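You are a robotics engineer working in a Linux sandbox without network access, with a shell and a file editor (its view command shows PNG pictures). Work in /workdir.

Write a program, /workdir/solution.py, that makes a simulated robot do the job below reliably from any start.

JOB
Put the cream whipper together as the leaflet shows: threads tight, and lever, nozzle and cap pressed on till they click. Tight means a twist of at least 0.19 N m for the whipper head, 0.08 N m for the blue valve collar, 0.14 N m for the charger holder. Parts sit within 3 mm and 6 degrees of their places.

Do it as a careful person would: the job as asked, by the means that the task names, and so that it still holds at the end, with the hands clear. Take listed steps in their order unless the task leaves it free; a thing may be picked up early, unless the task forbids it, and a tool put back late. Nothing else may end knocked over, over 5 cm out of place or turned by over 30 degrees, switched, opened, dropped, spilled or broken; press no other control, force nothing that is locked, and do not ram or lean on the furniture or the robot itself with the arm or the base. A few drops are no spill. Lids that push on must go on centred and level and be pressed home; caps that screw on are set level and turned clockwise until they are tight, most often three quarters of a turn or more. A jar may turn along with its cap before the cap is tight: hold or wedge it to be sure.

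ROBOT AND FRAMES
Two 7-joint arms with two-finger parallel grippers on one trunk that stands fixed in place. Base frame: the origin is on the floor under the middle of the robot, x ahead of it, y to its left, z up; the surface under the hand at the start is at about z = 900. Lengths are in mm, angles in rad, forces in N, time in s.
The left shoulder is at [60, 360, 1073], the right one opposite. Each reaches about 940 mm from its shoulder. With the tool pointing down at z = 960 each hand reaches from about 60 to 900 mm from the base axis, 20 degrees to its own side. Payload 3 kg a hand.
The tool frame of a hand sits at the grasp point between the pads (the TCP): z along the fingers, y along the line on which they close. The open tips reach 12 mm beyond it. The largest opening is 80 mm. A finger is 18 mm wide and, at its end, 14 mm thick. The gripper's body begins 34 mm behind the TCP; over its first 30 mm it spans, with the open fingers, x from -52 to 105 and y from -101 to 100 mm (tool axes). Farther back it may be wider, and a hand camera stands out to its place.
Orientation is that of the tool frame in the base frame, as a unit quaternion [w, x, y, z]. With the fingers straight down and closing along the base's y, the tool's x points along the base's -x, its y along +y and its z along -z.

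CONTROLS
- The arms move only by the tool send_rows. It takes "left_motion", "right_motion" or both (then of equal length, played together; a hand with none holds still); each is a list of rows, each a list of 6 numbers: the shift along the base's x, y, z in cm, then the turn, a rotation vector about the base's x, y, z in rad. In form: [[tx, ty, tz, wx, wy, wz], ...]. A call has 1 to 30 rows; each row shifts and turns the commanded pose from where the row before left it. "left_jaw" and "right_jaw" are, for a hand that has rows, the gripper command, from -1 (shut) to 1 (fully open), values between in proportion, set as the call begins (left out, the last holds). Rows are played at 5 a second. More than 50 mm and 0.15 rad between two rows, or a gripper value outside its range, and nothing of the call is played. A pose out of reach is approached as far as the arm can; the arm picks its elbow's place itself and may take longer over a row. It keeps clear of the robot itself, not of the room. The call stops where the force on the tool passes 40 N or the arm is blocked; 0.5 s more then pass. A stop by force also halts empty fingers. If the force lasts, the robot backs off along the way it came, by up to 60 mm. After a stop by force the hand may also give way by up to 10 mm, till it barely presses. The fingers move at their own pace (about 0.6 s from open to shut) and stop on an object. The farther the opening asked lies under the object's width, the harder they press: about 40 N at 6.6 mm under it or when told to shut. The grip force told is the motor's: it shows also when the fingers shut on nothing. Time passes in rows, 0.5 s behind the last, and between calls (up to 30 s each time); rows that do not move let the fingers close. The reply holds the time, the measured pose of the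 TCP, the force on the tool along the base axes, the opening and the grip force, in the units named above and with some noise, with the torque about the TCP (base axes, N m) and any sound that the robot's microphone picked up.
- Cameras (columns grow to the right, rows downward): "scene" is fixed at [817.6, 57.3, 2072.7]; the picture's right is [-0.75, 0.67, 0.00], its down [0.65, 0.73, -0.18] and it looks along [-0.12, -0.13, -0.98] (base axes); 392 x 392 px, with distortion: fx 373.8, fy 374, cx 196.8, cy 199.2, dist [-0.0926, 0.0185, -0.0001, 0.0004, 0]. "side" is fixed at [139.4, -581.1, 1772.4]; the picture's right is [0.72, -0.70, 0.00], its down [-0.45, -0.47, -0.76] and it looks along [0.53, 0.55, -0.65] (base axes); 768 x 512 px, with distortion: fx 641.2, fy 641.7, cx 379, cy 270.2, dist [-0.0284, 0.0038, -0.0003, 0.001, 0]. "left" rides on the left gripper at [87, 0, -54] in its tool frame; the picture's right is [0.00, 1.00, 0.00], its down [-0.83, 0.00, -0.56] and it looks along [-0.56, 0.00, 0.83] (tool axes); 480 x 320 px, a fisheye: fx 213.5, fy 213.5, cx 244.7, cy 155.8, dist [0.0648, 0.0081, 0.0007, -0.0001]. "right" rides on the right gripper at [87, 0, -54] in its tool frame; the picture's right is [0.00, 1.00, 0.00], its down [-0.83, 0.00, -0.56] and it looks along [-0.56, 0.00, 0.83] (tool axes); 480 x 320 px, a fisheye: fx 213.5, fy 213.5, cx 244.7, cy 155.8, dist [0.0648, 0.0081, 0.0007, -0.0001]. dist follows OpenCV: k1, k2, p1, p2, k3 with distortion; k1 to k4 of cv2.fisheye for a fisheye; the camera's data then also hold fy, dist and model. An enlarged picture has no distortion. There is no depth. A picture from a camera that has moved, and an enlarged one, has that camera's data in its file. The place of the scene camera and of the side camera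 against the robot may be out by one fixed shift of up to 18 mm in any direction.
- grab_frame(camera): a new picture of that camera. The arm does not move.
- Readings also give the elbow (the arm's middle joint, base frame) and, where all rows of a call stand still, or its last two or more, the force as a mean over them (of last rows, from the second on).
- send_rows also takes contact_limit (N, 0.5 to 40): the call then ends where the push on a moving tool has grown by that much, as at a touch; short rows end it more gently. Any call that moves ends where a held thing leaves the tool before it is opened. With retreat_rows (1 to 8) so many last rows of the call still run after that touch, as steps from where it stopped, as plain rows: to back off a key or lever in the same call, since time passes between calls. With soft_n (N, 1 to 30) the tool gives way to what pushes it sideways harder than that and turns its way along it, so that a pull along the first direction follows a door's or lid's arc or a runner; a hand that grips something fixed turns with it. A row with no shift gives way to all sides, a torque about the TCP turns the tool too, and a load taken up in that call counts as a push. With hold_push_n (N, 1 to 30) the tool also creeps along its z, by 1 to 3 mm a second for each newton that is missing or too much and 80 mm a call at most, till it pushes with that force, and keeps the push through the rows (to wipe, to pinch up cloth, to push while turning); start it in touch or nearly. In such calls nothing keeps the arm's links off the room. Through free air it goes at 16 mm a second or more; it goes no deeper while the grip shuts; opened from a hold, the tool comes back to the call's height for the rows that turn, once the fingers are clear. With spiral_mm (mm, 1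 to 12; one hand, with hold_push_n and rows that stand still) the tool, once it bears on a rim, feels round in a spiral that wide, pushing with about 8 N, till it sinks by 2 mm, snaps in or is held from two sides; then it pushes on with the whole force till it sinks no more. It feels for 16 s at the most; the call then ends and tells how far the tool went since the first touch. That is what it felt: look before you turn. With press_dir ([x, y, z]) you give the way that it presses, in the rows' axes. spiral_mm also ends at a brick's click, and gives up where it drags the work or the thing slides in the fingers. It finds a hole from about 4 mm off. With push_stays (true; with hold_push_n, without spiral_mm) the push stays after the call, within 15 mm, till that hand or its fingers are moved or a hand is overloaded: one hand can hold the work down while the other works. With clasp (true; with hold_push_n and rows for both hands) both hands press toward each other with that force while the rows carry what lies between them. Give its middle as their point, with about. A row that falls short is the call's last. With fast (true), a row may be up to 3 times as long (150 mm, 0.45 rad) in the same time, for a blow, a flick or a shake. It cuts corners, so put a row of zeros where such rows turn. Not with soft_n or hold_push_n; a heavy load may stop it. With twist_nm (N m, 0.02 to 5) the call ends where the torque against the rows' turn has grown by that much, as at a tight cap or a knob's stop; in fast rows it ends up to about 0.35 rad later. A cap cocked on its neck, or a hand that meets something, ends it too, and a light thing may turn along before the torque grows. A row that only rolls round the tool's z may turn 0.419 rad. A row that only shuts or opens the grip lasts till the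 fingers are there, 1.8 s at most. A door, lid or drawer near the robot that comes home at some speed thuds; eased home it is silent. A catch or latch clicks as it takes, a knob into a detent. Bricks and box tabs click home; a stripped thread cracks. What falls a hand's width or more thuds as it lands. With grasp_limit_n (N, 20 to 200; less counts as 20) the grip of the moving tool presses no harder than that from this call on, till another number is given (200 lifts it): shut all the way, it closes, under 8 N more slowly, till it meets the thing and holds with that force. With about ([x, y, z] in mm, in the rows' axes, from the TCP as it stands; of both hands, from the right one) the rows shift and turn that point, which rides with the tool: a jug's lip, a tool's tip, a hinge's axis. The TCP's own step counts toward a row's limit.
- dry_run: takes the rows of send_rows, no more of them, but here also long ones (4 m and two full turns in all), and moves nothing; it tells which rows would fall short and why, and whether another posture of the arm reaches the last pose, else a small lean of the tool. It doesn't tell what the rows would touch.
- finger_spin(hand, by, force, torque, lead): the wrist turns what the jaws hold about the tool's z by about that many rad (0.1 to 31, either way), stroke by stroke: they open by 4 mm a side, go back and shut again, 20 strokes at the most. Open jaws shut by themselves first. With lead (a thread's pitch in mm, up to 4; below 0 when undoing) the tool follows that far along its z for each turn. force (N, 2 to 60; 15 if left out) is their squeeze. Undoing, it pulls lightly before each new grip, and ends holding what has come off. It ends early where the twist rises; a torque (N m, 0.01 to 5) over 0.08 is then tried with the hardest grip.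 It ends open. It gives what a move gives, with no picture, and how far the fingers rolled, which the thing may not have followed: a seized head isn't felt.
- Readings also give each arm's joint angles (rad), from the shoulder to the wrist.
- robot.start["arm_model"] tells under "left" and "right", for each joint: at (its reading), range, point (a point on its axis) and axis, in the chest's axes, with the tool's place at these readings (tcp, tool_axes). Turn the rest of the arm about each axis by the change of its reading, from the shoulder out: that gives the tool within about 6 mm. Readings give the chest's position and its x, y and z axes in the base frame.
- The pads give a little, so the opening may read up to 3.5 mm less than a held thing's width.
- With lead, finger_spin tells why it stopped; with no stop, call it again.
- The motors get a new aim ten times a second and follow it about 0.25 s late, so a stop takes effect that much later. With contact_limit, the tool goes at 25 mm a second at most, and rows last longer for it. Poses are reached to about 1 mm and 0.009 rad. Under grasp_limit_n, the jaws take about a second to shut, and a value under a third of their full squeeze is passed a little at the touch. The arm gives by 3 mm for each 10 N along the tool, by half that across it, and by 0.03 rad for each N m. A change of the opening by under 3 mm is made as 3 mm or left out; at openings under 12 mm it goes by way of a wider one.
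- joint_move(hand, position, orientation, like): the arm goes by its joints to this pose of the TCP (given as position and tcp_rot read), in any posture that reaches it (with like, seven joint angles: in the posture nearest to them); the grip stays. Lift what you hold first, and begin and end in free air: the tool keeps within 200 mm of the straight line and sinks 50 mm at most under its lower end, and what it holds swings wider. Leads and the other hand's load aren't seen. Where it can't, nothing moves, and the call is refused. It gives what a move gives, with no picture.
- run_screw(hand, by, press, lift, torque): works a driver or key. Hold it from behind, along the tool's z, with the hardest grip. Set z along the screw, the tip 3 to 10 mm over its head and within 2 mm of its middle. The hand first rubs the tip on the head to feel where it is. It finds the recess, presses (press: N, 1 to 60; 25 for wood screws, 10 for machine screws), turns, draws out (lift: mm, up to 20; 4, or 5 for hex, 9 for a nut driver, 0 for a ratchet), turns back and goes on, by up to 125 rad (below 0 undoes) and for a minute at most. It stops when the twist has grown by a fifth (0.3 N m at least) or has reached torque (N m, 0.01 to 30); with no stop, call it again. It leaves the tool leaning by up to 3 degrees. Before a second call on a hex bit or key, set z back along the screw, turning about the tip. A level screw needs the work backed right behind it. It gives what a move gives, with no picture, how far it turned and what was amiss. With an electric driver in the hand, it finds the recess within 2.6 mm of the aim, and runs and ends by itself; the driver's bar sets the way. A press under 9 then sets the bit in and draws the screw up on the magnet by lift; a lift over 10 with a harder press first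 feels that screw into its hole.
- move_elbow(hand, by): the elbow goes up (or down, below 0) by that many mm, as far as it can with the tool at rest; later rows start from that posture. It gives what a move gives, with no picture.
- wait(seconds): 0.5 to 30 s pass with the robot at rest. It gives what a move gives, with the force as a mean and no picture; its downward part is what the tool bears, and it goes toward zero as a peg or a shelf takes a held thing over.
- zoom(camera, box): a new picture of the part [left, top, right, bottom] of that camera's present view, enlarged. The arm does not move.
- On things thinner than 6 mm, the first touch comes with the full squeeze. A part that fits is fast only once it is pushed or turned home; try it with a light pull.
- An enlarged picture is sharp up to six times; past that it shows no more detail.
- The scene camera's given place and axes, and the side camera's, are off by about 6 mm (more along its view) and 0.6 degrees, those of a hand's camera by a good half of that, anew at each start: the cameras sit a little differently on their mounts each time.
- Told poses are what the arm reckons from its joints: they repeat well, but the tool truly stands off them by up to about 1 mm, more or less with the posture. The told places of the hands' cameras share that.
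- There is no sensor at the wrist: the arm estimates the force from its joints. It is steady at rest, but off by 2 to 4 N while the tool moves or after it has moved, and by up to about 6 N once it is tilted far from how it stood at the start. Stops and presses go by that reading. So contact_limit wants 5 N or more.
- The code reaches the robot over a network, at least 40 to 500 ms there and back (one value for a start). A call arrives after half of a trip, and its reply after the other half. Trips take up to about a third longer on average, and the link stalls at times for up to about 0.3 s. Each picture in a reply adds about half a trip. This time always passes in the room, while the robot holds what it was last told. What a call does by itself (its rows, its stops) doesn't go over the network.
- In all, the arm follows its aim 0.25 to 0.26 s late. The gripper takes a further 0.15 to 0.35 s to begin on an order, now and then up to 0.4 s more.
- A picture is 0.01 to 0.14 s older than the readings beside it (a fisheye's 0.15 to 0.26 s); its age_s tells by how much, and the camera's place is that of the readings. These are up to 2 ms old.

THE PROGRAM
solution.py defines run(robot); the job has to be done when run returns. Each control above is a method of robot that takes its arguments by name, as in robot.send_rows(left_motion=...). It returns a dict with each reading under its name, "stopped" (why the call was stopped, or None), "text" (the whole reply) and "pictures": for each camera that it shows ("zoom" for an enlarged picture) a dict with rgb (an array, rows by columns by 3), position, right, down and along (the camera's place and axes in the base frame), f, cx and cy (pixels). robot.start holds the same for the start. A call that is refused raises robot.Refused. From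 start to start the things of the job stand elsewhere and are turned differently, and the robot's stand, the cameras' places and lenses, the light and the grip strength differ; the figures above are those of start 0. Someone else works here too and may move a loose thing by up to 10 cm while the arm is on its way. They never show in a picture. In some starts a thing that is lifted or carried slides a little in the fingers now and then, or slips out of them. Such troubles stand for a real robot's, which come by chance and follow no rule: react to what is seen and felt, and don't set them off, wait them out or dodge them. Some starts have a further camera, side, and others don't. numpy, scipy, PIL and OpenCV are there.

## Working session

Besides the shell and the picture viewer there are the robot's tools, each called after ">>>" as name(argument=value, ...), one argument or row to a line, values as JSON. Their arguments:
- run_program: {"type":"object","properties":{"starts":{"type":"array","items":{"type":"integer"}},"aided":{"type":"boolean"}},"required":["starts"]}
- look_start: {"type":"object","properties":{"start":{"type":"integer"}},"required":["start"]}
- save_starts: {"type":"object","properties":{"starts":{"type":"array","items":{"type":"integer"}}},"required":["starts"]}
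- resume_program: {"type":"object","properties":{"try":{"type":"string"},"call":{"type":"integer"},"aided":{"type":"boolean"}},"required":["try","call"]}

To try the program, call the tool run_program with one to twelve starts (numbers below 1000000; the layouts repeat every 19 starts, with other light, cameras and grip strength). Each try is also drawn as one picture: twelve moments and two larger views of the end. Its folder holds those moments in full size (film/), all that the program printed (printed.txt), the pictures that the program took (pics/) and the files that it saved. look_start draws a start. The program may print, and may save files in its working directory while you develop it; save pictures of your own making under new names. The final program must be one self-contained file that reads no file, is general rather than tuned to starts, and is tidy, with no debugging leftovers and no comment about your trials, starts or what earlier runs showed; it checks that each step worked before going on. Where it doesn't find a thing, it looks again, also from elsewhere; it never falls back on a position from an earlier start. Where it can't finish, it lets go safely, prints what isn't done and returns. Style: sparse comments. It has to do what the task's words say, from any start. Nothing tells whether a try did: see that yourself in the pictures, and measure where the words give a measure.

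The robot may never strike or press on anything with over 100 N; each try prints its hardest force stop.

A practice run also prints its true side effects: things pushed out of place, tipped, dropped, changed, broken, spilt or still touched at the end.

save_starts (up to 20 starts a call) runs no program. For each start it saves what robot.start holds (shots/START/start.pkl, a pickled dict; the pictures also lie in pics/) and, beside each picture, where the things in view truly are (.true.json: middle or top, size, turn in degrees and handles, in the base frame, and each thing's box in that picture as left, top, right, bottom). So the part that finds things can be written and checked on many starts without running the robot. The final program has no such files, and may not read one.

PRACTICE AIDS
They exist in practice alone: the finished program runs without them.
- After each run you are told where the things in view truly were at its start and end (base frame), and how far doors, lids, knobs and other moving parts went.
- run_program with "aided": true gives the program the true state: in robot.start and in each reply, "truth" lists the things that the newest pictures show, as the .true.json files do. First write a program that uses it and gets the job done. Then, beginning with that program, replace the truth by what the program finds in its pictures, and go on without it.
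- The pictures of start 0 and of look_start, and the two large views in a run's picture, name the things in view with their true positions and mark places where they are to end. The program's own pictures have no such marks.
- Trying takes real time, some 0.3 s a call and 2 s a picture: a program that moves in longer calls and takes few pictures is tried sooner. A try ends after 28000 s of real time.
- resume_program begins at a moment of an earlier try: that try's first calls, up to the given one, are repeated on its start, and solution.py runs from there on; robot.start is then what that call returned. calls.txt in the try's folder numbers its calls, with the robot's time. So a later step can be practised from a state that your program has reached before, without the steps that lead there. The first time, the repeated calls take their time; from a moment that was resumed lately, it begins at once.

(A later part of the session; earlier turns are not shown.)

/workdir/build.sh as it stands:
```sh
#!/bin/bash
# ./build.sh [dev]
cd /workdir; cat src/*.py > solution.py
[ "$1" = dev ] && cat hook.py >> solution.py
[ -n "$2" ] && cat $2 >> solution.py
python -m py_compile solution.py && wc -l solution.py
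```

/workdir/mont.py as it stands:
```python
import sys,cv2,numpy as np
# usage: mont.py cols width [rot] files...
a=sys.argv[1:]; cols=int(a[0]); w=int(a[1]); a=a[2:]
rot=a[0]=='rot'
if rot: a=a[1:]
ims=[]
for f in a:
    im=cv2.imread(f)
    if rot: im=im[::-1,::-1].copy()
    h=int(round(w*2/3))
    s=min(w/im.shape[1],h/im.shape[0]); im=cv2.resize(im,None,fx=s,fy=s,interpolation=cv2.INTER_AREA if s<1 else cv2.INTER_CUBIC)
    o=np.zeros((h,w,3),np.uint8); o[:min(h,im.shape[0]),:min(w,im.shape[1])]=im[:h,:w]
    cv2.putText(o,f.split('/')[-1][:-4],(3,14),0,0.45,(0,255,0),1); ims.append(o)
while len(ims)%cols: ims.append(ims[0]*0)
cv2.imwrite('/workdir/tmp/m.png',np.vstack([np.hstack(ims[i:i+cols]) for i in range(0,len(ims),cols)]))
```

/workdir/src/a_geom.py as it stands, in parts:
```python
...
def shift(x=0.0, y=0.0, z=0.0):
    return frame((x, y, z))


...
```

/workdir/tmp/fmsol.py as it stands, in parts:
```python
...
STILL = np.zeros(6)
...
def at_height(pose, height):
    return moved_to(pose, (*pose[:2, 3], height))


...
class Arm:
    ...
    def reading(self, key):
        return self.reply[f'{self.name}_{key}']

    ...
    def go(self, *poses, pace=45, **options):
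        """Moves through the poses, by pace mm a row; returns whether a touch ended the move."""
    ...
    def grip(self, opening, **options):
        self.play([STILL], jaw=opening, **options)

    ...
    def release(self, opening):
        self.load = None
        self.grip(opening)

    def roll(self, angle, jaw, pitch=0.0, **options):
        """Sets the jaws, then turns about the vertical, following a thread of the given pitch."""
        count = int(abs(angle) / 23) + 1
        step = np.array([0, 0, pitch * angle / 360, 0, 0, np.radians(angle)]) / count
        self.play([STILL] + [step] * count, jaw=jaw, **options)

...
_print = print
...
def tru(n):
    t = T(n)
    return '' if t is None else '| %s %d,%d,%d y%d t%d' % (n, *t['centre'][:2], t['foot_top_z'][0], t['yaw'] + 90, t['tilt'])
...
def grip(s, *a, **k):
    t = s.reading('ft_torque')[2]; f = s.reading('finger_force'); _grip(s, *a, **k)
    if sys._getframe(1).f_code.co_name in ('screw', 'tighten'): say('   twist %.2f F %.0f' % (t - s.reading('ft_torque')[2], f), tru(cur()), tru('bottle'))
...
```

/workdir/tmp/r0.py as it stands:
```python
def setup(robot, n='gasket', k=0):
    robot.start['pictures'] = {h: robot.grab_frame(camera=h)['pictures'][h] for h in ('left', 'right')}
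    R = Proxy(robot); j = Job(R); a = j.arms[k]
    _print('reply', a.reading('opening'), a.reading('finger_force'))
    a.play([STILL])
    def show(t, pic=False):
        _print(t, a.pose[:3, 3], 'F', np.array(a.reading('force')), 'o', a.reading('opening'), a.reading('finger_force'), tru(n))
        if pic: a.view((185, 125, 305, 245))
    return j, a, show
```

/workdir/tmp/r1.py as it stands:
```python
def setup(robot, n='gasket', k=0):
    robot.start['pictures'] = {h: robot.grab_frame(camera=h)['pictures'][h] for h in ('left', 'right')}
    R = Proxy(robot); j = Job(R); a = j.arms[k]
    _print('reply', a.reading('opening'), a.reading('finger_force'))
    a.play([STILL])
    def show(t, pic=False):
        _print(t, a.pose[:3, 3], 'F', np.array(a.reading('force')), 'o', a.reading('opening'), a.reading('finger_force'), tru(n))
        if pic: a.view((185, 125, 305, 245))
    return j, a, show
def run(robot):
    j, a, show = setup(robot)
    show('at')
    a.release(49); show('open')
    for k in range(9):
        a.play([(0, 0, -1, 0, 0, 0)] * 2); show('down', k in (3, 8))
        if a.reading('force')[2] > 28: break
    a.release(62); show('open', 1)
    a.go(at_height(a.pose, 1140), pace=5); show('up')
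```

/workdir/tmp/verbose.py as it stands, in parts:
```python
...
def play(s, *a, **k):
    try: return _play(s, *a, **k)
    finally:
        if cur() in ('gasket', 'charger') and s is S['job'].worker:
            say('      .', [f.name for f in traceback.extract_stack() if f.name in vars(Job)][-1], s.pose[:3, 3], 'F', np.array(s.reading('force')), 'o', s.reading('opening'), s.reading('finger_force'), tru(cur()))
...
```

>>> resume_program(
  try="025_start211",
  call=53,
  aided=true,
)

```text
start 211: the program crashed; ended at 108 s after 18 calls; force stops 0; side effects: whipper bottle is still touched; whipper gasket is still touched; picture: runs/033_start211/film.png
truly, at the start (base frame, mm): whipper bottle middle [660.0, -10.0, 1033.0], turned -90.0 degrees; red gasket middle [600.0, 140.0, 969.0], turned -90.0 degrees; brass valve middle [600.0, 260.0, 977.0], turned -90.0 degrees; cream charger middle [745.0, -160.0, 997.0], turned -90.0 degrees; whipper head middle [730.0, 145.0, 982.0], turned -90.0 degrees; blue valve collar middle [730.0, 270.0, 983.0], turned -90.0 degrees; blue lever middle [601.0, -150.0, 972.0], turned -90.0 degrees; charger holder middle [745.0, -250.0, 1000.0], turned -90.0 degrees; white nozzle middle [615.0, -250.0, 986.0], turned -90.0 degrees; red nozzle cap middle [675.0, -330.0, 972.0], turned -90.0 degrees; kitchen scale tare button middle [664.0, 415.0, 919.0], slid to -0.0 (shut 0.0, open 2.0)
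truly, at the end (base frame, mm): whipper bottle middle [579.0, -30.0, 1033.0], turned -89.0 degrees; red gasket middle [579.0, -14.0, 1115.0], turned -89.0 degrees; brass valve middle [600.0, 260.0, 977.0], turned -90.0 degrees; cream charger middle [745.0, -160.0, 997.0], turned -90.0 degrees; whipper head middle [730.0, 145.0, 982.0], turned -90.0 degrees; blue valve collar middle [730.0, 270.0, 983.0], turned -90.0 degrees; blue lever middle [601.0, -150.0, 972.0], turned -90.0 degrees; charger holder middle [745.0, -250.0, 1000.0], turned -90.0 degrees; white nozzle middle [615.0, -250.0, 986.0], turned -90.0 degrees; red nozzle cap middle [675.0, -330.0, 972.0], turned -90.0 degrees; pastry board middle [685.0, -10.0, 938.0], turned -90.0 degrees; lid middle [960.0, 0.0, 944.0], turned -82.0 degrees; cream cheese tub middle [960.0, 0.0, 923.0], turned -82.0 degrees
truly, parts that move: kitchen scale tare button slides from 0 (shut) to 2 (open) mm: -0 at the start, -0 to -0 on the way, -0 at the end
reply 36.2 24.1
at [ 579.2  -29.9 1117.3] F [-0.1 -1.2  1.1] o 36.2 24.3 | gasket 580,-27,1101 y1 t2
open [ 579.1  -29.9 1117.4] F [-0.5 -1.1  0.2] o 49.1 0.0 | gasket 579,-20,1102 y1 t1
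down [ 579.3  -29.7 1116.9] F [-0.4 -0.8  3.4] o 49.1 0.1 | gasket 580,-20,1101 y1 t3
down [ 579.   -29.6 1116.7] F [-0.9 -0.3  7. ] o 49.1 0.4 | gasket 580,-20,1101 y1 t4
down [ 579.1  -29.5 1116.6] F [-1.  -0.3  8.6] o 49.3 0.7 | gasket 580,-20,1101 y1 t4
down [ 579.1  -29.4 1116.5] F [-1.4 -0.2 12.1] o 49.3 0.5 | gasket 580,-20,1101 y1 t5
down [ 579.1  -29.4 1116.5] F [-1.5  0.  15.2] o 49.3 0.2 | gasket 580,-20,1101 y1 t5
down [ 579.2  -29.5 1116.4] F [-1.8  0.3 18.6] o 49.3 0.5 | gasket 580,-20,1101 y1 t5
down [ 579.3  -29.5 1116.4] F [-2.1  0.4 21.9] o 49.5 0.5 | gasket 580,-20,1101 y1 t5
down [ 579.3  -29.5 1116.3] F [-2.4  0.8 25.2] o 49.5 1.3 | gasket 580,-20,1101 y1 t4
down [ 579.4  -29.6 1116.3] F [-2.7  1.  28.5] o 49.7 1.1 | gasket 580,-20,1101 y1 t4
open [ 580.2  -29.8 1115.8] F [ 0.2 -1.1 -0.2] o 62.1 0.1 | gasket 581,-14,1101 y1 t4
Traceback (most recent call last):
  File "solution.py", line 1562, in run
    a.go(at_height(a.pose, 1140), pace=5); show('up')
    ~~~~^^^^^^^^^^^^^^^^^^^^^^^^^^^^^^^^^
  File "solution.py", line 741, in go
    raise Hindrance(f'the {self.name} arm fell short ({stopped or "out of reach"})')
<run_path>.Hindrance: the left arm fell short (out of reach)
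```

```bash
cd /workdir; cat tmp/r0.py > tmp/r1.py; cat >> tmp/r1.py <<'E'
def run(robot):
    j, a, show = setup(robot)
    a.go(shift(-0.5, -3.2, 0) @ a.pose, pace=2)
    a.go(at_height(a.pose, 1109), pace=2, contact_limit=7); show('touch')
    a.release(50); show('open')
    for k in range(9):
        a.play([(0, 1.5, 0, 0, 0, 0)] * 2); show('pull', k in (3, 8))
        if abs(a.reading('force')[1]) > 22: break
    _print(tru('bottle'))
    a.play([(0, 0, 5, 0, 0, 0)] * 5); show('up')
E
./build.sh dev tmp/r1.py
```

```text
1563 solution.py
```

>>> resume_program(
  try="025_start211",
  call=53,
  aided=true,
)

```text
start 211: the program ran to its end; ended at 110 s after 18 calls; force stops 0; side effects: whipper bottle is still touched; whipper gasket is still touched; picture: runs/034_start211/film.png
truly, at the start (base frame, mm): whipper bottle middle [660.0, -10.0, 1033.0], turned -90.0 degrees; red gasket middle [600.0, 140.0, 969.0], turned -90.0 degrees; brass valve middle [600.0, 260.0, 977.0], turned -90.0 degrees; cream charger middle [745.0, -160.0, 997.0], turned -90.0 degrees; whipper head middle [730.0, 145.0, 982.0], turned -90.0 degrees; blue valve collar middle [730.0, 270.0, 983.0], turned -90.0 degrees; blue lever middle [601.0, -150.0, 972.0], turned -90.0 degrees; charger holder middle [745.0, -250.0, 1000.0], turned -90.0 degrees; white nozzle middle [615.0, -250.0, 986.0], turned -90.0 degrees; red nozzle cap middle [675.0, -330.0, 972.0], turned -90.0 degrees; kitchen scale tare button middle [664.0, 415.0, 919.0], slid to -0.0 (shut 0.0, open 2.0)
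truly, at the end (base frame, mm): whipper bottle middle [580.0, -29.0, 1034.0], turned -89.0 degrees; red gasket middle [580.0, 3.0, 1130.0], turned -89.0 degrees; brass valve middle [600.0, 260.0, 977.0], turned -90.0 degrees; cream charger middle [745.0, -160.0, 997.0], turned -90.0 degrees; whipper head middle [730.0, 145.0, 983.0], turned -90.0 degrees; blue valve collar middle [730.0, 270.0, 983.0], turned -90.0 degrees; blue lever middle [601.0, -150.0, 972.0], turned -90.0 degrees; charger holder middle [745.0, -250.0, 1000.0], turned -90.0 degrees; white nozzle middle [615.0, -250.0, 986.0], turned -90.0 degrees; red nozzle cap middle [675.0, -330.0, 972.0], turned -90.0 degrees; pastry board middle [685.0, -10.0, 938.0], turned -90.0 degrees; lid middle [960.0, 0.0, 944.0], turned -82.0 degrees; cream cheese tub middle [960.0, 0.0, 923.0], turned -82.0 degrees
truly, parts that move: kitchen scale tare button slides from 0 (shut) to 2 (open) mm: -0 at the start, -0 to -0 on the way, -0 at the end
reply 36.2 24.1
touch [ 578.5  -32.8 1113.8] F [-0.5 -0.2  1.9] o 36.2 24.5 | gasket 579,-30,1097 y1 t2
open [ 577.9  -34.7 1114. ] F [ 0.2 -3.4  0.1] o 49.3 0.1 | gasket 579,-26,1098 y1 t4
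pull [ 578.   -33.4 1114. ] F [-0.3 -6.5 -0.2] o 48.8 0.1 | gasket 579,-25,1098 y1 t5
pull [ 577.3  -31.7 1114.3] F [ 0.4 -9.3  1. ] o 48.2 0.1 | gasket 578,-23,1098 y1 t5
pull [ 577.4  -29.5 1114.2] F [ -0.2 -11.6   1.1] o 47.9 0.0 | gasket 578,-21,1098 y1 t6
pull [ 576.8  -26.8 1114.4] F [ -0.3 -13.2   1.1] o 47.5 0.0 | gasket 577,-19,1098 y1 t6
pull [ 576.4  -24.3 1114.6] F [ -0.7 -14.1   0.5] o 47.3 0.1 | gasket 577,-16,1098 y1 t6
pull [ 576.3  -21.6 1114.6] F [ -0.9 -15.5   0.5] o 47.3 0.1 | gasket 577,-14,1099 y1 t6
pull [ 576.3  -18.6 1114.6] F [ -0.6 -16.    0.6] o 47.2 0.1 | gasket 577,-11,1098 y1 t6
pull [ 576.4  -15.9 1114.2] F [ -0.8 -16.4   0.9] o 47.2 0.0 | gasket 577,-8,1098 y1 t6
pull [ 576.3  -13.3 1113.9] F [  0.  -16.8   0.2] o 47.2 0.0 | gasket 577,-6,1098 y1 t6
| bottle 577,-19,963 y1 t11
up [ 579.    -6.1 1138.7] F [ 0.3 -0.6 -2.3] o 50.0 0.0 | gasket 580,3,1123 y1 t5
```

```bash
cd /workdir; cat tmp/r0.py > tmp/r1.py; cat >> tmp/r1.py <<'E'
def run(robot):
    j, a, show = setup(robot)
    a.go(shift(-0.5, -3.2, 0) @ a.pose, pace=2)
    a.go(at_height(a.pose, 1109), pace=2, contact_limit=7); show('touch')
    a.grip(0, grasp_limit_n=200); show('squeeze', 1)
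    a.play([STILL] * 5); show('squeeze')
    a.release(46); show('open', 1)
    a.grip(36); show('mid')
    a.release(44); show('open')
    a.roll(40, 44); show('roll')
    a.roll(-40, 44); show('roll')
    for k in range(5):
        a.play([(1.5, 0, 0, 0, 0, 0)] * 2); show('pull', k in (4,))
        if abs(a.reading('force')[0]) > 22: break
    _print(tru('bottle'))
    a.play([(0, 0, 5, 0, 0, 0)] * 5); show('up')
E
./build.sh dev tmp/r1.py
```

```text
1569 solution.py
```

>>> resume_program(
  try="025_start211",
  call=53,
  aided=true,
)

```text
start 211: the program ran to its end; ended at 113 s after 21 calls; force stops 0; side effects: whipper bottle is still touched; whipper gasket is still touched; picture: runs/035_start211/film.png
truly, at the start (base frame, mm): whipper bottle middle [660.0, -10.0, 1033.0], turned -90.0 degrees; red gasket middle [600.0, 140.0, 969.0], turned -90.0 degrees; brass valve middle [600.0, 260.0, 977.0], turned -90.0 degrees; cream charger middle [745.0, -160.0, 997.0], turned -90.0 degrees; whipper head middle [730.0, 145.0, 982.0], turned -90.0 degrees; blue valve collar middle [730.0, 270.0, 983.0], turned -90.0 degrees; blue lever middle [601.0, -150.0, 972.0], turned -90.0 degrees; charger holder middle [745.0, -250.0, 1000.0], turned -90.0 degrees; white nozzle middle [615.0, -250.0, 986.0], turned -90.0 degrees; red nozzle cap middle [675.0, -330.0, 972.0], turned -90.0 degrees; kitchen scale tare button middle [664.0, 415.0, 919.0], slid to -0.0 (shut 0.0, open 2.0)
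truly, at the end (base frame, mm): whipper bottle middle [580.0, -30.0, 1034.0], turned -89.0 degrees; red gasket middle [594.0, -26.0, 1130.0], turned -89.0 degrees; brass valve middle [600.0, 260.0, 977.0], turned -90.0 degrees; cream charger middle [745.0, -160.0, 997.0], turned -90.0 degrees; whipper head middle [730.0, 145.0, 982.0], turned -90.0 degrees; blue valve collar middle [730.0, 270.0, 983.0], turned -90.0 degrees; blue lever middle [601.0, -150.0, 972.0], turned -90.0 degrees; charger holder middle [745.0, -250.0, 1000.0], turned -90.0 degrees; white nozzle middle [615.0, -250.0, 986.0], turned -90.0 degrees; red nozzle cap middle [675.0, -330.0, 972.0], turned -90.0 degrees; pastry board middle [685.0, -10.0, 938.0], turned -90.0 degrees; lid middle [960.0, 0.0, 944.0], turned -82.0 degrees; cream cheese tub middle [960.0, 0.0, 923.0], turned -82.0 degrees
truly, parts that move: kitchen scale tare button slides from 0 (shut) to 2 (open) mm: -0 at the start, -0 to -0 on the way, -0 at the end
reply 36.2 24.1
touch [ 578.7  -32.6 1113.8] F [-0.5 -1.   1.7] o 36.2 24.5 | gasket 579,-30,1097 y1 t2
squeeze [ 578.7  -32.7 1113.8] F [-0.3 -1.   1.1] o 36.2 24.5 | gasket 579,-30,1097 y1 t2
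squeeze [ 578.8  -32.6 1113.8] F [-0.3 -1.   1.3] o 36.2 23.9 | gasket 579,-30,1097 y1 t2
open [ 578.3  -34.  1114.1] F [ 0.5 -3.7  0.2] o 45.5 0.1 | gasket 579,-27,1098 y1 t4
mid [ 579.4  -33.  1114.1] F [-0.7 -1.2  0.5] o 36.5 2.7 | gasket 580,-30,1098 y1 t5
open [ 579.2  -33.5 1114. ] F [-0.9 -3.   0.7] o 43.0 0.0 | gasket 580,-28,1098 y1 t5
roll [ 579.9  -32.2 1114.2] F [ 2.6 -3.6  1.8] o 42.8 0.1 | gasket 577,-28,1098 y41 t5
roll [ 578.9  -33.4 1114.6] F [ 0.6 -3.4  0.8] o 43.0 0.1 | gasket 579,-27,1099 y1 t5
pull [ 581.2  -33.3 1114.9] F [-2.9 -3.1  0.8] o 43.0 0.0 | gasket 582,-28,1099 y1 t5
pull [ 583.3  -33.6 1115. ] F [-4.7 -2.8  1.9] o 43.2 0.1 | gasket 584,-28,1099 y1 t5
pull [ 585.7  -33.4 1114.9] F [-5.6 -3.9  1.8] o 43.0 0.1 | gasket 586,-28,1099 y1 t5
pull [ 588.6  -33.7 1115.6] F [-6.6 -3.9  3.3] o 43.0 0.1 | gasket 589,-28,1100 y1 t5
pull [ 591.8  -33.8 1116.1] F [-8.  -3.9  4. ] o 43.0 0.1 | gasket 592,-28,1100 y1 t5
| bottle 585,-29,963 y1 t5
up [ 593.7  -32.4 1138.2] F [ 0.  -0.1 -2. ] o 43.6 0.0 | gasket 594,-26,1122 y1 t5
```

```bash
cd /workdir; ls runs/029_start211/pics runs/028_start211/pics | grep png; python mont.py 3 400 runs/028_start211/pics/062_zoom.png runs/028_start211/pics/064_zoom.png runs/029_start211/pics/065_zoom.png
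```

```text
058_left.png
059_right.png
062_zoom.png
064_zoom.png
066_zoom.png
062_left.png
063_right.png
065_zoom.png
071_zoom.png
074_zoom.png
```

View /workdir/tmp/m.png

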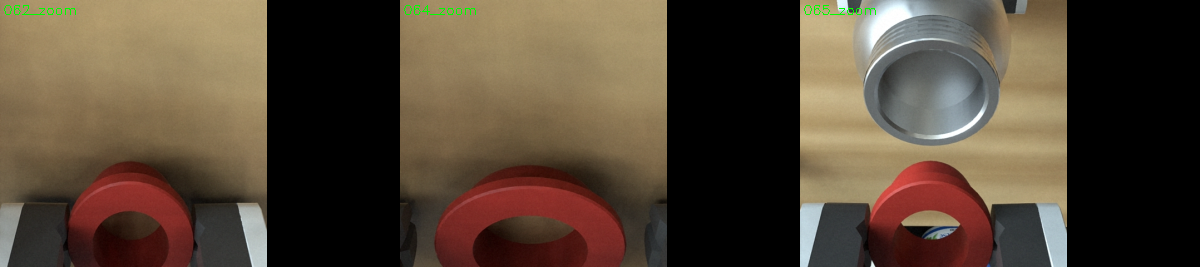

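```bash
cd /workdir; for s in 201 205; do cat runs/025_start$s/printed.txt | cut -c1-150; ls runs/025_start$s/pics | grep -c png; done; for s in 200 202 203 204 206 207 208 209 210; do echo $s; grep -v "in place\|tight at\|clicked on\|assembled" runs/025_start$s/printed.txt; done
```

```text
gasket: in place (+0.2 mm)
head: tight at 0.85 N m (+0.7 mm)
valve: in place (+0.3 mm)
collar: tight at 0.37 N m (-0.1 mm)
lever: clicked on (-0.5 mm)
charger: the charger is not in the fingers
charger: the charger is not in the fingers
charger: it is hemmed in
numpy/_core/fromnumeric.py:3860: RuntimeWarning: Mean o
  return _methods._mean(a, axis=axis, dtype=dtype,
numpy/_core/_methods.py:136: RuntimeWarning: invalid va
  ret = um.true_divide(
charger: it is hemmed in
charger: it is hemmed in
charger: it is hemmed in
charger: it is hemmed in
charger: it is hemmed in
charger: it is hemmed in
charger: it is hemmed in
charger: it is hemmed in
charger: it is hemmed in
charger: it is hemmed in
charger: it is hemmed in
Stopped: the charger could not be found or fitted.
Not fitted: charger, holder, nozzle, cap.
244
gasket: in place (+1.7 mm)
head: tight at 0.90 N m (+2.0 mm)
valve: in place (+2.0 mm)
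collar: tight at 0.31 N m (+1.1 mm)
lever: clicked on (-1.7 mm)
charger: the charger is not in the fingers
charger: it is no longer where it was seen
charger: the charger is not in the fingers
charger: the charger is not in the fingers
charger: in place (-0.4 mm)
holder: tight at 0.36 N m (-1.1 mm)
nozzle: clicked on (-0.8 mm)
cap: clicked on (-1.0 mm)
The whipper is assembled.
104
200
202
203
204
206
207
208
209
210
valve: the valve is not in the fingers
```

```bash
cd /workdir; grep -h "PRINT.*not in the fingers" runs/020*/log.txt runs/021*/log.txt runs/024*/log.txt -H | cut -c1-120
```

```text
runs/024_start141/log.txt: 659.9 PRINT cap: the cap is not in the fingers
```

```bash
cd /workdir; grep "PRINT" runs/013*/log.txt runs/020*/log.txt runs/021*/log.txt runs/024*/log.txt runs/026*/log.txt | grep -v "in place\|tight at\|clicked on\|assembled" | cut -c6-130; grep -n zoom runs/025_start205/calls.txt | sed -n 55,95p | tr '\n' ';'; ls runs/025_start205/pics | grep png | sed -n 58,98p | tr '\n' ' '
```

```text
013_start19/log.txt: 179.0 PRINT head: screwed on, twist 0.39 N m (+0.9 mm)
013_start19/log.txt: 310.9 PRINT collar: screwed on, twist 0.35 N m (+0.2 mm)
013_start19/log.txt: 565.8 PRINT holder: screwed on, twist 0.38 N m (-0.5 mm)
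013_start20/log.txt: 193.0 PRINT head: screwed on, twist 0.68 N m (+0.8 mm)
013_start20/log.txt: 345.9 PRINT collar: screwed on, twist 0.06 N m (+0.2 mm)
013_start20/log.txt: 591.6 PRINT holder: screwed on, twist 0.55 N m (-0.0 mm)
013_start20/log.txt: 614.9 PRINT nozzle: it slipped out of the fingers
013_start21/log.txt: 190.7 PRINT head: screwed on, twist 0.53 N m (+0.4 mm)
013_start21/log.txt: 327.8 PRINT collar: screwed on, twist 0.37 N m (-0.0 mm)
013_start21/log.txt: 577.2 PRINT holder: screwed on, twist 0.58 N m (-0.3 mm)
013_start23/log.txt:  41.9 PRINT gasket: there is no room to grip it
013_start23/log.txt:  70.9 PRINT gasket: the hand has no room to set it on
013_start23/log.txt:  99.0 PRINT gasket: the hand has no room to set it on
013_start23/log.txt: 126.5 PRINT gasket: the hand has no room to set it on
013_start23/log.txt: 154.3 PRINT gasket: the hand has no room to set it on
013_start23/log.txt: 177.2 PRINT gasket: the fingers met something on the way to it
013_start23/log.txt: 200.8 PRINT gasket: the hand has no room to set it on
013_start23/log.txt: 231.4 PRINT gasket: the hand has no room to set it on
013_start23/log.txt: 254.0 PRINT Not fitted: gasket, head, valve, collar, lever, charger, holder, nozzle, cap.
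013_start25/log.txt: 245.8 PRINT head: screwed on, twist 0.51 N m (+0.7 mm)
013_start25/log.txt: 418.5 PRINT collar: screwed on, twist 0.19 N m (-0.0 mm)
013_start25/log.txt: 711.5 PRINT holder: screwed on, twist 0.49 N m (+0.4 mm)
013_start27/log.txt:  39.2 PRINT gasket: the bottle is not where it stood
013_start27/log.txt:  82.8 PRINT gasket: the bottle is not where it stood
013_start27/log.txt: 127.2 PRINT gasket: the bottle is not where it stood
013_start27/log.txt: 171.4 PRINT gasket: the bottle is not where it stood
013_start27/log.txt: 215.2 PRINT gasket: the bottle is not where it stood
013_start27/log.txt: 259.2 PRINT gasket: the bottle is not where it stood
013_start27/log.txt: 304.1 PRINT gasket: the bottle is not where it stood
013_start27/log.txt: 349.2 PRINT gasket: the bottle is not where it stood
013_start27/log.txt: 353.3 PRINT Not fitted: gasket, head, valve, collar, lever, charger, holder, nozzle, cap.
013_start29/log.txt: 228.7 PRINT head: screwed on, twist 0.64 N m (+0.6 mm)
013_start29/log.txt: 396.8 PRINT collar: screwed on, twist 0.09 N m (-0.0 mm)
013_start29/log.txt: 548.8 PRINT charger: it is no longer where it was seen
013_start29/log.txt: 594.6 PRINT charger: the fingers did not get it
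013_start29/log.txt: 608.7 PRINT charger: no hand can grip it where it is
013_start29/log.txt: 694.7 PRINT charger: it is no longer where it was seen
013_start29/log.txt: 715.7 PRINT charger: it is no longer where it was seen
013_start29/log.txt: 746.8 PRINT charger: it is no longer where it was seen
013_start29/log.txt: 825.1 PRINT charger: it is no longer where it was seen
013_start29/log.txt: 845.0 PRINT charger: it is no longer where it was seen
013_start29/log.txt: 863.0 PRINT Not fitted: charger, holder, nozzle, cap.
013_start37/log.txt: 197.5 PRINT head: screwed on, twist 0.40 N m (+0.3 mm)
013_start37/log.txt: 348.3 PRINT collar: screwed on, twist 0.32 N m (-0.3 mm)
013_start37/log.txt: 583.6 PRINT holder: screwed on, twist 0.51 N m (+0.5 mm)
020_start101/log.txt: 211.0 PRINT head: the twist is only 0.18 N m
020_start101/log.txt: 404.1 PRINT Stopped: the head could not be found or fitted.
020_start101/log.txt: 404.1 PRINT Not fitted: head, valve, collar, lever, charger, holder, nozzle, cap.
020_start103/log.txt: 711.9 PRINT cap: it is no longer where it was seen
020_start105/log.txt:  63.6 PRINT gasket: it is no longer where it was seen
020_start106/log.txt: 601.4 PRINT nozzle: it slipped out of the fingers
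020_start107/log.txt: 527.2 PRINT charger: it slipped out of the fingers
020_start110/log.txt: 382.3 PRINT lever: it is no longer where it was seen
020_start111/log.txt: 452.3 PRINT lever: it does not go onto its seat
020_start111/log.txt: 484.3 PRINT lever: it slipped out of the fingers
020_start111/log.txt: 556.1 PRINT charger: it slipped out of the fingers
020_start111/log.txt: 593.2 PRINT charger: it slipped out of the fingers
020_start111/log.txt: 617.3 PRINT charger: it slipped out of the fingers
020_start111/log.txt: 628.4 PRINT charger: it is no longer where it was seen
021_start111/log.txt:  70.9 PRINT gasket: the fingers met something on the way to it
021_start111/log.txt: 444.4 PRINT lever: the lever slipped out of the fingers
021_start114/log.txt: 386.6 PRINT lever: the lever slipped out of the fingers
021_start114/log.txt: 417.7 PRINT lever: no hand can grip it the way it lies
021_start114/log.txt: 454.8 PRINT lever: no hand can grip it the way it lies
021_start114/log.txt: 489.9 PRINT lever: no hand can grip it the way it lies
021_start114/log.txt: 526.4 PRINT lever: no hand can grip it the way it lies
021_start114/log.txt: 561.9 PRINT lever: no hand can grip it the way it lies
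021_start114/log.txt: 598.9 PRINT lever: no hand can grip it the way it lies
021_start114/log.txt: 636.1 PRINT lever: no hand can grip it the way it lies
021_start114/log.txt: 672.2 PRINT lever: no hand can grip it the way it lies
021_start114/log.txt: 708.0 PRINT lever: no hand can grip it the way it lies
021_start114/log.txt: 710.5 PRINT Stopped: the lever could not be found or fitted.
021_start114/log.txt: 722.4 PRINT Not fitted: lever, charger, holder, nozzle, cap.
021_start115/log.txt:  85.1 PRINT gasket: the gasket slipped out of the fingers
021_start118/log.txt: 146.0 PRINT head: the head slipped out of the fingers
021_start118/log.txt: 186.0 PRINT head: no hand can grip it the way it lies
021_start118/log.txt: 227.4 PRINT head: no hand can grip it the way it lies
021_start118/log.txt: 272.7 PRINT head: no hand can grip it the way it lies
021_start118/log.txt: 308.2 PRINT head: no hand can grip it the way it lies
021_start118/log.txt: 351.9 PRINT head: no hand can grip it the way it lies
021_start118/log.txt: 400.2 PRINT head: no hand can grip it the way it lies
021_start118/log.txt: 445.2 PRINT head: no hand can grip it the way it lies
021_start118/log.txt: 486.6 PRINT head: no hand can grip it the way it lies
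021_start118/log.txt: 532.1 PRINT head: no hand can grip it the way it lies
021_start118/log.txt: 535.1 PRINT Stopped: the head could not be found or fitted.
021_start118/log.txt: 549.1 PRINT Not fitted: head, valve, collar, lever, charger, holder, nozzle, cap.
021_start119/log.txt: 265.4 PRINT collar: it is no longer where it was seen
024_start137/log.txt: 304.8 PRINT collar: it is no longer where it was seen
024_start139/log.txt: 380.7 PRINT lever: it is no longer where it was seen
024_start141/log.txt:  66.8 PRINT gasket: it is no longer where it was seen
024_start141/log.txt: 659.9 PRINT cap: the cap is not in the fingers
024_start146/log.txt:  75.3 PRINT gasket: the fingers met something on the way to it
024_start147/log.txt: 693.3 PRINT cap: it is no longer where it was seen
026_start201/log.txt: 487.9 PRINT Stopped: enough.
026_start201/log.txt: 500.1 PRINT Not fitted: holder, nozzle, cap.
026_start205/log.txt: 468.5 PRINT lever: it has turned in the fingers
026_start205/log.txt: 510.0 PRINT lever: the lever is not in the fingers
026_start205/log.txt: 537.2 PRINT lever: it has to be gripped from another side
026_start205/log.txt: 675.0 PRINT Stopped: enough.
026_start205/log.txt: 689.4 PRINT Not fitted: holder, nozzle, cap.
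026_start211/log.txt: 406.2 PRINT lever: it is no longer where it was seen
026_start211/log.txt: 518.1 PRINT Stopped: enough.
026_start211/log.txt: 531.5 PRINT Not fitted: holder, nozzle, cap.
239:239 534.7 s zoom;241:241 541.7 s zoom;245:245 549.9 s zoom;246:246 550.5 s zoom;247:247 552.4 s zoom;248:248 554.2 s zoom;249:249 555.9 s zoom;254:254 568.7 s zoom;256:256 573.9 s zoom;259:259 585.1 s zoom;269:269 605.3 s zoom;270:270 606.0 s zoom;271:271 607.8 s zoom;272:272 609.6 s zoom;277:277 620.0 s zoom;279:279 625.1 s zoom;281:281 633.0 s zoom;289:289 647.9 s zoom;290:290 648.6 s zoom;291:291 650.6 s zoom;292:292 652.4 s zoom;293:293 654.3 s zoom;298:298 666.8 s zoom;300:300 671.9 s zoom;303:303 682.8 s zoom;314:314 706.7 s zoom;315:315 708.0 s zoom;325:325 732.8 s zoom;327:327 737.9 s zoom;332:332 747.0 s zoom;334:334 752.1 s zoom;336:336 758.0 s zoom;343:343 772.5 s zoom;344:344 773.6 s zoom;373:373 853.4 s zoom;375:375 858.5 s zoom;377:377 865.5 s zoom;384:384 879.9 s zoom;385:385 881.2 s zoom;402:402 913.8 s zoom;404:404 918.9 s zoom;281_zoom.png 282_zoom.png 284_zoom.png 288_zoom.png 289_zoom.png 290_zoom.png 291_zoom.png 292_zoom.png 298_zoom.png 300_zoom.png 303_zoom.png 314_zoom.png 315_zoom.png 316_zoom.png 317_zoom.png 322_zoom.png 325_zoom.png 327_zoom.png 335_zoom.png 336_zoom.png 337_zoom.png 338_zoom.png 339_zoom.png 345_zoom.png 347_zoom.png 350_zoom.png 362_zoom.png 363_zoom.png 374_zoom.png 376_zoom.png 381_zoom.png 383_zoom.png 385_zoom.png 393_zoom.png 394_zoom.png 424_zoom.png 427_zoom.png 429_zoom.png 436_zoom.png 437_zoom.png 455_zoom.png 
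```

```bash
cd /workdir; awk '$1>535 && $1<700' runs/020_start111/log.txt | cut -c1-230; sed -n 236,316p runs/025_start205/calls.txt | awk '{printf "%s %s %s; ", $1,$2,substr($4,1,1)}'
```

```text
 539.2     travel/go [ 575.7   22.2 1209.4] F [-0.6 -0.1  0.5] o 79.9 0.1 | charger 745,-160,964 y0 t0 head pan, tilt: [-0.051, 0.616]
 543.7     travel/go [ 575.    22.1 1210.1] F [-0.4 -0.1  0.1] o 79.9 0.0 | charger 745,-160,964 y0 t0 head pan, tilt: [-0.051, 0.616]
 543.7 inspect right q0.71 err [-0.2  0.1 -0. ] dyaw -0.9 cam [ 2.2  2.7 -0.7  0.3  0.1  0. ]
 543.7 PLAN charger right yaw 0 lean 0 bottle [575.8  22.1] | bottle 576,22,964 y-9 t0
 549.0     travel/go [ 744.2 -163.7 1055.7] F [-1.4  0.6  0. ] o 33.7 0.1 | charger 745,-160,964 y0 t0 head pan, tilt: [-0.051, 0.616]
 550.3     close_on/go [ 745.5 -159.8 1044.2] F [-1.5  0.9 -0.4] o 33.7 0.0 | charger 745,-160,964 y0 t0 head pan, tilt: [-0.051, 0.616]
 552.2     close_on/go [ 746.1 -160.5 1022.2] F [-0.9  0.8  1.2] o 33.7 0.0 | charger 745,-160,964 y0 t0 head pan, tilt: [-0.051, 0.616]
 553.6     close_on/go [ 745.4 -159.2 1016. ] F [-0.5  0.5  0.8] o 33.7 0.1 | charger 745,-160,964 y0 t0 head pan, tilt: [-0.051, 0.616]
 554.8     grip/grip [ 745.4 -159.3 1016.2] F [-0.1  0.2  0.8] o 17.4 30.8 | charger 745,-159,964 y0 t0 head pan, tilt: [-0.051, 0.616]
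 554.8 gripped charger q0.83 skew 0 err [ 0.5 -0.2 -0. ] o 17.4 30.8
 556.1     pick/go [ 745.6 -159.4 1041.3] F [-0.5  0.3  0.9] o 0.0 24.4 | charger 745,-156,963 y-1 t9 head pan, tilt: [-0.051, 0.616] stopped in row 4 (right hand): the held thing left the tool; the commanded pose is now the measu
 556.1 PRINT charger: it slipped out of the fingers
 556.1 trouble [ 745.6 -159.4 1041.3] | charger 745,-156,963 y-1 t9
 557.4     grip/grip [ 745.7 -159.4 1041.3] F [-0.6  0.8 -0.2] o 29.9 0.0 | charger 746,-156,963 y-1 t9 head pan, tilt: [-0.051, 0.616]
 558.8     set_down/go [ 745.2 -159.5 1066.3] F [-0.3  0.5 -0.9] o 29.9 0.0 | charger 746,-156,963 y-1 t9 head pan, tilt: [-0.051, 0.616]
 558.8 cleared | charger 746,-156,963 y-1 t9
 561.0     travel/go [ 684.9 -159.5 1209.7] F [ 0.2  0.1 -0.1] o 80.1 0.0 | charger 746,-156,963 y-1 t9 head pan, tilt: [-0.051, 0.616]
 561.0 scan right [ 745.2 -159.5]
 567.8     travel/go [ 576.    22.  1209.5] F [-0.4  1.2 -0.1] o 80.1 0.1 | charger 746,-156,963 y-1 t9 head pan, tilt: [-0.051, 0.616]
 572.2     travel/go [ 576.3   21.9 1210. ] F [-0.1 -0.5 -0.7] o 80.1 0.1 | charger 746,-156,963 y-1 t9 head pan, tilt: [-0.051, 0.616]
 572.2 on_seat charger q0.09 err [-165.9  190.9  148.5] tilt 1/true 9
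 577.8     travel/go [ 748.4 -219.2 1210.5] F [-1.6  0.4  1.1] o 80.1 0.0 | charger 746,-156,963 y-1 t9 head pan, tilt: [-0.051, 0.616]
 577.8 scan right [ 745.2 -159.5]
 577.8   found charger q0.73 err [-0.8 -2.3  1. ] tilt 12/true 9
 577.8 PLAN charger right yaw 81 lean 12 bottle [575.8  22.1] | bottle 576,22,964 y-9 t0
 584.5     travel/go [ 747.  -145.8 1054.2] F [ 0.2 -0.2 -0.2] o 34.1 0.0 | charger 746,-156,963 y-1 t9 head pan, tilt: [-0.051, 0.616]
 585.8     close_on/go [ 746.8 -148.2 1043.9] F [0.8 1.  0.8] o 34.1 0.0 | charger 746,-156,963 y-1 t9 head pan, tilt: [-0.051, 0.616]
 587.6     close_on/go [ 745.9 -152.9 1021.7] F [-1.3  2.   1.2] o 34.1 0.0 | charger 746,-156,963 y-1 t9 head pan, tilt: [-0.051, 0.616]
 589.1     close_on/go [ 746.  -154.  1015.4] F [-0.5  0.   1. ] o 34.1 0.1 | charger 746,-156,963 y-1 t9 head pan, tilt: [-0.051, 0.616]
 590.1     grip/grip [ 745.7 -154.  1015.1] F [ 0.7  0.  -0.8] o 17.2 30.9 | charger 746,-156,963 y-1 t9 head pan, tilt: [-0.051, 0.616]
 590.1 gripped charger q0.60 skew 0 err [-0.9 -1.8  1. ] tilt 12/true 9 o 17.2 30.9
 591.5     pick/go [ 745.6 -154.1 1040.4] F [-0.2  0.6 -1.7] o 17.2 31.0 | charger 746,-156,988 y-1 t9 head pan, tilt: [-0.051, 0.616]
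 593.2     travel/go [ 743.9 -154.5 1136.2] F [-0.4 -0.1 -0.4] o 0.0 23.4 | charger 751,-142,964 y5 t0 head pan, tilt: [-0.051, 0.616] stopped in row 4 (right hand): the held thing left the tool; the commanded pose is now the meas
 593.2 PRINT charger: it slipped out of the fingers
 593.2 trouble [ 743.9 -154.5 1136.2] | charger 751,-142,964 y5 t0
 594.4     grip/grip [ 743.9 -154.5 1135.8] F [-0.9  0.6  0.2] o 29.9 0.0 | charger 751,-142,964 y5 t0 head pan, tilt: [-0.051, 0.616]
 595.9     set_down/go [ 743.7 -154.3 1160.8] F [-0.6  1.5 -0.2] o 29.9 0.2 | charger 751,-142,964 y5 t0 head pan, tilt: [-0.051, 0.616]
 595.9 cleared | charger 751,-142,964 y5 t0
 599.7     travel/go [ 683.6 -155.3 1210.8] F [ 0.6  1.1 -0.4] o 79.6 0.1 | charger 751,-142,964 y5 t0 head pan, tilt: [-0.051, 0.616]
 599.7 scan right [ 743.7 -154.3]
 599.7   found charger q0.70 err [ 0.2 -0.3  0. ]
 599.7 PLAN charger right yaw 45 lean 0 bottle [575.8  22.1] | bottle 576,22,964 y-9 t0
 607.7     travel/go [ 752.  -140.9 1055.7] F [-1.8  1.6 -0.7] o 34.3 0.1 | charger 751,-142,964 y5 t0 head pan, tilt: [-0.051, 0.616]
 609.1     close_on/go [ 750.9 -142.6 1043.6] F [-0.7  0.1  0.5] o 34.3 0.0 | charger 751,-142,964 y5 t0 head pan, tilt: [-0.051, 0.616]
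 610.9     close_on/go [ 751.  -141.  1022.3] F [-1.5  0.5  1. ] o 34.3 0.1 | charger 751,-142,964 y5 t0 head pan, tilt: [-0.051, 0.616]
 612.3     close_on/go [ 751.8 -142.9 1015.6] F [0.  0.6 0.3] o 34.3 0.1 | charger 751,-142,964 y5 t0 head pan, tilt: [-0.051, 0.616]
 613.6     grip/grip [ 751.9 -142.9 1016.8] F [0.2 1.4 1.7] o 16.9 30.6 | charger 752,-143,964 y6 t1 head pan, tilt: [-0.051, 0.616]
 613.6 gripped charger q0.78 skew 0 err [ 0.2  0.2 -0. ] o 16.9 30.6
 615.0     pick/go [ 751.3 -142.8 1040.4] F [-1.3 -0.2 -0.6] o 16.9 31.3 | charger 751,-143,988 y6 t1 head pan, tilt: [-0.051, 0.616]
 617.3     travel/go [ 711.  -128.9 1229.3] F [ 0.2  0.2 -0.3] o 0.0 21.9 | charger 722,-152,964 y11 t1 head pan, tilt: [-0.051, 0.616] heard: thud stopped in row 9 (right hand): the held thing left the tool; the commanded pose is
 617.3 PRINT charger: it slipped out of the fingers
 617.3 trouble [ 711.  -128.9 1229.3] | charger 722,-152,964 y11 t1
 618.5     grip/grip [ 711.  -128.7 1229.2] F [-0.3  0.3 -0.6] o 29.9 0.1 | charger 723,-152,964 y11 t0 head pan, tilt: [-0.051, 0.616]
 620.0     set_down/go [ 705.7 -130.6 1254.1] F [-0.8  1.  -0.9] o 29.9 0.2 | charger 723,-152,964 y11 t0 head pan, tilt: [-0.051, 0.616]
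 620.0 cleared | charger 723,-152,964 y11 t0
 622.4     travel/go [ 645.2 -131.  1210.5] F [-0.8  0.9  0.2] o 80.1 0.0 | charger 723,-152,964 y11 t0 head pan, tilt: [-0.051, 0.616]
 622.4 scan right [ 705.7 -130.6]
 622.4   found charger q0.56 err [10.5 -7.1  0. ] tilt 25/true 0
 622.4 PLAN charger right yaw -39 lean 24 bottle [575.8  22.1] | bottle 576,22,964 y-9 t0
 628.4     travel/go [ 714.6 -143.  1048.3] F [ 0.3  1.  -1.1] o 33.9 0.0 | charger 723,-152,964 y11 t0 head pan, tilt: [-0.051, 0.616]
 628.4 PRINT charger: it is no longer where it was seen
 628.4 trouble [ 714.6 -143.  1048.3] | charger 723,-152,964 y11 t0
 629.9     grip/grip [ 714.6 -143.1 1048.5] F [ 0.4  1.  -1. ] o 39.8 0.1 | charger 723,-152,964 y11 t0 head pan, tilt: [-0.051, 0.616]
 631.3     set_down/go [ 714.4 -143.2 1073.5] F [ 0.2  1.5 -2.2] o 39.8 0.1 | charger 723,-152,964 y11 t0 head pan, tilt: [-0.051, 0.616]
 631.3 cleared | charger 723,-152,964 y11 t0
 634.5     travel/go [ 684.5 -167.3 1210.4] F [-0.6  0.4 -0.7] o 79.9 0.1 | charger 723,-152,964 y11 t0 head pan, tilt: [-0.051, 0.616]
 634.5 scan right [ 744.4 -167.9]
 634.5   found charger q0.59 err [-0.3  0.4  0. ]
 634.5 PLAN charger right yaw 0 lean 0 bottle [575.8  22.1] | bottle 576,22,964 y-9 t0
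 641.3     travel/go [ 723.1 -151.5 1056. ] F [-1.3  0.2  0.3] o 34.1 0.0 | charger 723,-152,964 y11 t0 head pan, tilt: [-0.051, 0.616]
 642.7     close_on/go [ 723.8 -152.5 1044. ] F [-0.5  1.9  0.2] o 34.1 0.0 | charger 723,-152,964 y11 t0 head pan, tilt: [-0.051, 0.616]
 644.5     close_on/go [ 723.2 -152.1 1021.8] F [0.4 1.3 1. ] o 34.1 0.1 | charger 723,-152,964 y11 t0 head pan, tilt: [-0.051, 0.616]
 645.7     close_on/go [ 723.5 -151.5 1016.1] F [-0.1  1.4  1.5] o 34.1 0.1 | charger 723,-152,964 y11 t0 head pan, tilt: [-0.051, 0.616]
 647.0     grip/grip [ 723.5 -151.5 1016.4] F [-0.7  0.7  0.7] o 17.2 31.0 | charger 723,-151,964 y11 t1 head pan, tilt: [-0.051, 0.616]
 647.0 gripped charger q0.56 skew 0 err [ 0.7 -0.5 -0. ] o 17.2 31.0
 648.4     pick/go [ 723.7 -151.4 1040.6] F [-1.4  0.6 -1. ] o 17.2 30.8 | charger 723,-151,988 y11 t1 head pan, tilt: [-0.051, 0.616]
 652.5     travel/go [ 578.7   36.5 1229.6] F [ 0.2  1.2 -0.1] o 17.2 31.0 | charger 578,36,1177 y45 t1 head pan, tilt: [-0.051, 0.616]
 652.5 hover charger yaw 34 lean 0 q0.75 whipper err [ 0.   0.2 -0. ] dyaw -1.0 held q0.70 [-0.1 -0.  52.4] err [0.7 0.5 0.2]
 657.6     lower/go [ 578.7   36.3 1180. ] F [-0.2  0.2  1. ] o 17.2 31.3 | charger 578,36,1127 y45 t1 head pan, tilt: [-0.051, 0.616]
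 660.5     lower/go [ 579.5   37.5 1164.9] F [-0.3  0.8  1.7] o 17.2 30.8 | charger 579,37,1112 y45 t1 head pan, tilt: [-0.051, 0.616]
 660.5 lower charger True off [0.6 0.5 0.5] | charger 579,37,1112 y45 t1
 661.7     grip/grip [ 579.5   37.5 1164.8] F [-0.6  0.7  1.2] o 30.1 0.0 | charger 579,37,1112 y45 t0 head pan, tilt: [-0.051, 0.616]
 663.2     probe/go [ 578.7   37.7 1207.5] F [-0.2  0.6 -0.6] o 30.1 0.1 | charger 579,37,1112 y45 t0 head pan, tilt: [-0.051, 0.616]
 665.5     travel/go [ 580.1   37.  1207.6] F [-0.4  1.   1. ] o 30.1 0.0 | charger 579,37,1112 y45 t0 head pan, tilt: [-0.051, 0.616]
 666.7     grip/grip [ 580.1   36.9 1207.6] F [-0.3  1.   0.9] o 0.0 24.1 | charger 579,37,1112 y45 t0 head pan, tilt: [-0.051, 0.616]
 670.1     probe/go [ 578.2   36.8 1189.6] F [-1.5  0.9  1.5] o 0.0 23.6 | charger 579,37,1112 y45 t0 head pan, tilt: [-0.051, 0.616]
 671.5     probe/go [ 578.3   36.7 1209.3] F [-0.6  1.  -0.4] o 0.0 24.2 | charger 579,37,1112 y45 t0 head pan, tilt: [-0.051, 0.616]
 671.5 probe charger -0.0 | charger 579,37,1112 y45 t0 | bottle 576,22,964 y-9 t0
 671.5 PRINT charger: in place (-0.0 mm)
 673.9     travel/go [ 575.7   22.3 1222.4] F [0. 1. 1.] o 80.1 0.0 | holder 745,-250,964 y0 t0 head pan, tilt: [-0.051, 0.616]
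 678.4     travel/go [ 576.2   22.6 1222.1] F [-0.5  0.6 -0.6] o 80.1 0.0 | holder 745,-250,964 y0 t0 head pan, tilt: [-0.051, 0.616]
 678.4 inspect right q0.63 err [-0.1  0.  -0. ] dyaw -1.2 cam [ 2.   2.6 -0.9  0.3  0.1  0. ]
 681.4     slide_bottle/go [ 576.     7.2 1022.3] F [0.7 7.7 7.9] o 59.2 30.6 | holder 745,-250,964 y0 t0 head pan, tilt: [-0.051, 0.616]
 682.9     grip/grip [ 576.     7.1 1022.3] F [ 2.6  5.  -1.3] o 65.1 0.0 | holder 745,-250,964 y0 t0 head pan, tilt: [-0.051, 0.616]
 684.8     grip/grip [ 576.     7.1 1022.3] F [ 2.7  4.9 -1.6] o 59.2 31.0 | holder 745,-250,964 y0 t0 head pan, tilt: [-0.051, 0.616]
 684.8 PLAN holder right yaw 0 lean 0 bottle [577.3   7.2] | bottle 577,7,964 y-9 t0
 686.2     travel/go [ 577.6    6.4 1222.4] F [0.  0.9 0.1] o 80.1 0.0 | holder 745,-250,964 y0 t0 head pan, tilt: [-0.051, 0.616]
 690.9     travel/go [ 577.2    8.4 1222.6] F [-1.6  1.8  0.1] o 80.1 0.2 | holder 745,-250,964 y0 t0 head pan, tilt: [-0.051, 0.616]
 690.9 inspect right q0.63 err [ 0.1 -0.  -0. ] dyaw -1.0 cam [ 2.1  2.7 -0.8  0.2  0.1  0. ]
 695.8     travel/go [ 743.7 -253.1 1062.4] F [-1.2 -0.7 -0.3] o 42.9 0.1 | holder 745,-250,964 y0 t0 head pan, tilt: [-0.051, 0.616]
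 697.3     close_on/go [ 744.9 -250.7 1049.8] F [-1.2  1.1 -0.3] o 42.9 0.1 | holder 745,-250,964 y0 t0 head pan, tilt: [-0.051, 0.616]
 699.1     close_on/go [ 744.7 -250.4 1027.4] F [-0.9  0.9  1.2] o 42.9 0.1 | holder 745,-250,964 y0 t0 head pan, tilt: [-0.051, 0.616]
236 529.0 z; 237 531.0 z; 238 532.8 z; 239 534.7 z; 240 541.3 s; 241 541.7 z; 242 543.5 s; 243 545.2 s; 244 549.5 s; 245 549.9 z; 246 550.5 z; 247 552.4 z; 248 554.2 z; 249 555.9 z; 250 560.7 s; 251 562.5 s; 252 564.5 s; 253 568.2 s; 254 568.7 z; 255 573.5 s; 256 573.9 z; 257 582.4 s; 258 584.6 s; 259 585.1 z; 260 586.6 s; 261 588.7 s; 262 590.4 s; 263 592.0 s; 264 593.5 s; 265 595.0 s; 266 596.7 s; 267 603.6 s; 268 604.9 s; 269 605.3 z; 270 606.0 z; 271 607.8 z; 272 609.6 z; 273 613.9 s; 274 615.4 s; 275 616.9 s; 276 619.6 s; 277 620.0 z; 278 624.7 s; 279 625.1 z; 280 632.6 s; 281 633.0 z; 282 634.5 s; 283 636.6 s; 284 638.3 s; 285 640.0 s; 286 641.5 s; 287 643.2 s; 288 647.5 s; 289 647.9 z; 290 648.6 z; 291 650.6 z; 292 652.4 z; 293 654.3 z; 294 658.6 s; 295 660.5 s; 296 662.6 s; 297 666.4 s; 298 666.8 z; 299 671.5 s; 300 671.9 z; 301 680.1 s; 302 682.4 s; 303 682.8 z; 304 684.4 s; 305 686.5 s; 306 688.2 s; 307 689.7 s; 308 691.4 s; 309 693.9 s; 310 696.7 s; 311 699.1 s; 312 701.1 s; 313 706.3 s; 314 706.7 z; 315 708.0 z; 316 712.3 s; 
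```

```bash
cd /workdir; P=runs/025_start205/pics; python mont.py 4 330 $P/284_zoom.png $P/288_zoom.png $P/303_zoom.png $P/314_zoom.png $P/327_zoom.png $P/335_zoom.png $P/350_zoom.png $P/362_zoom.png
```

```text
(no output)
```

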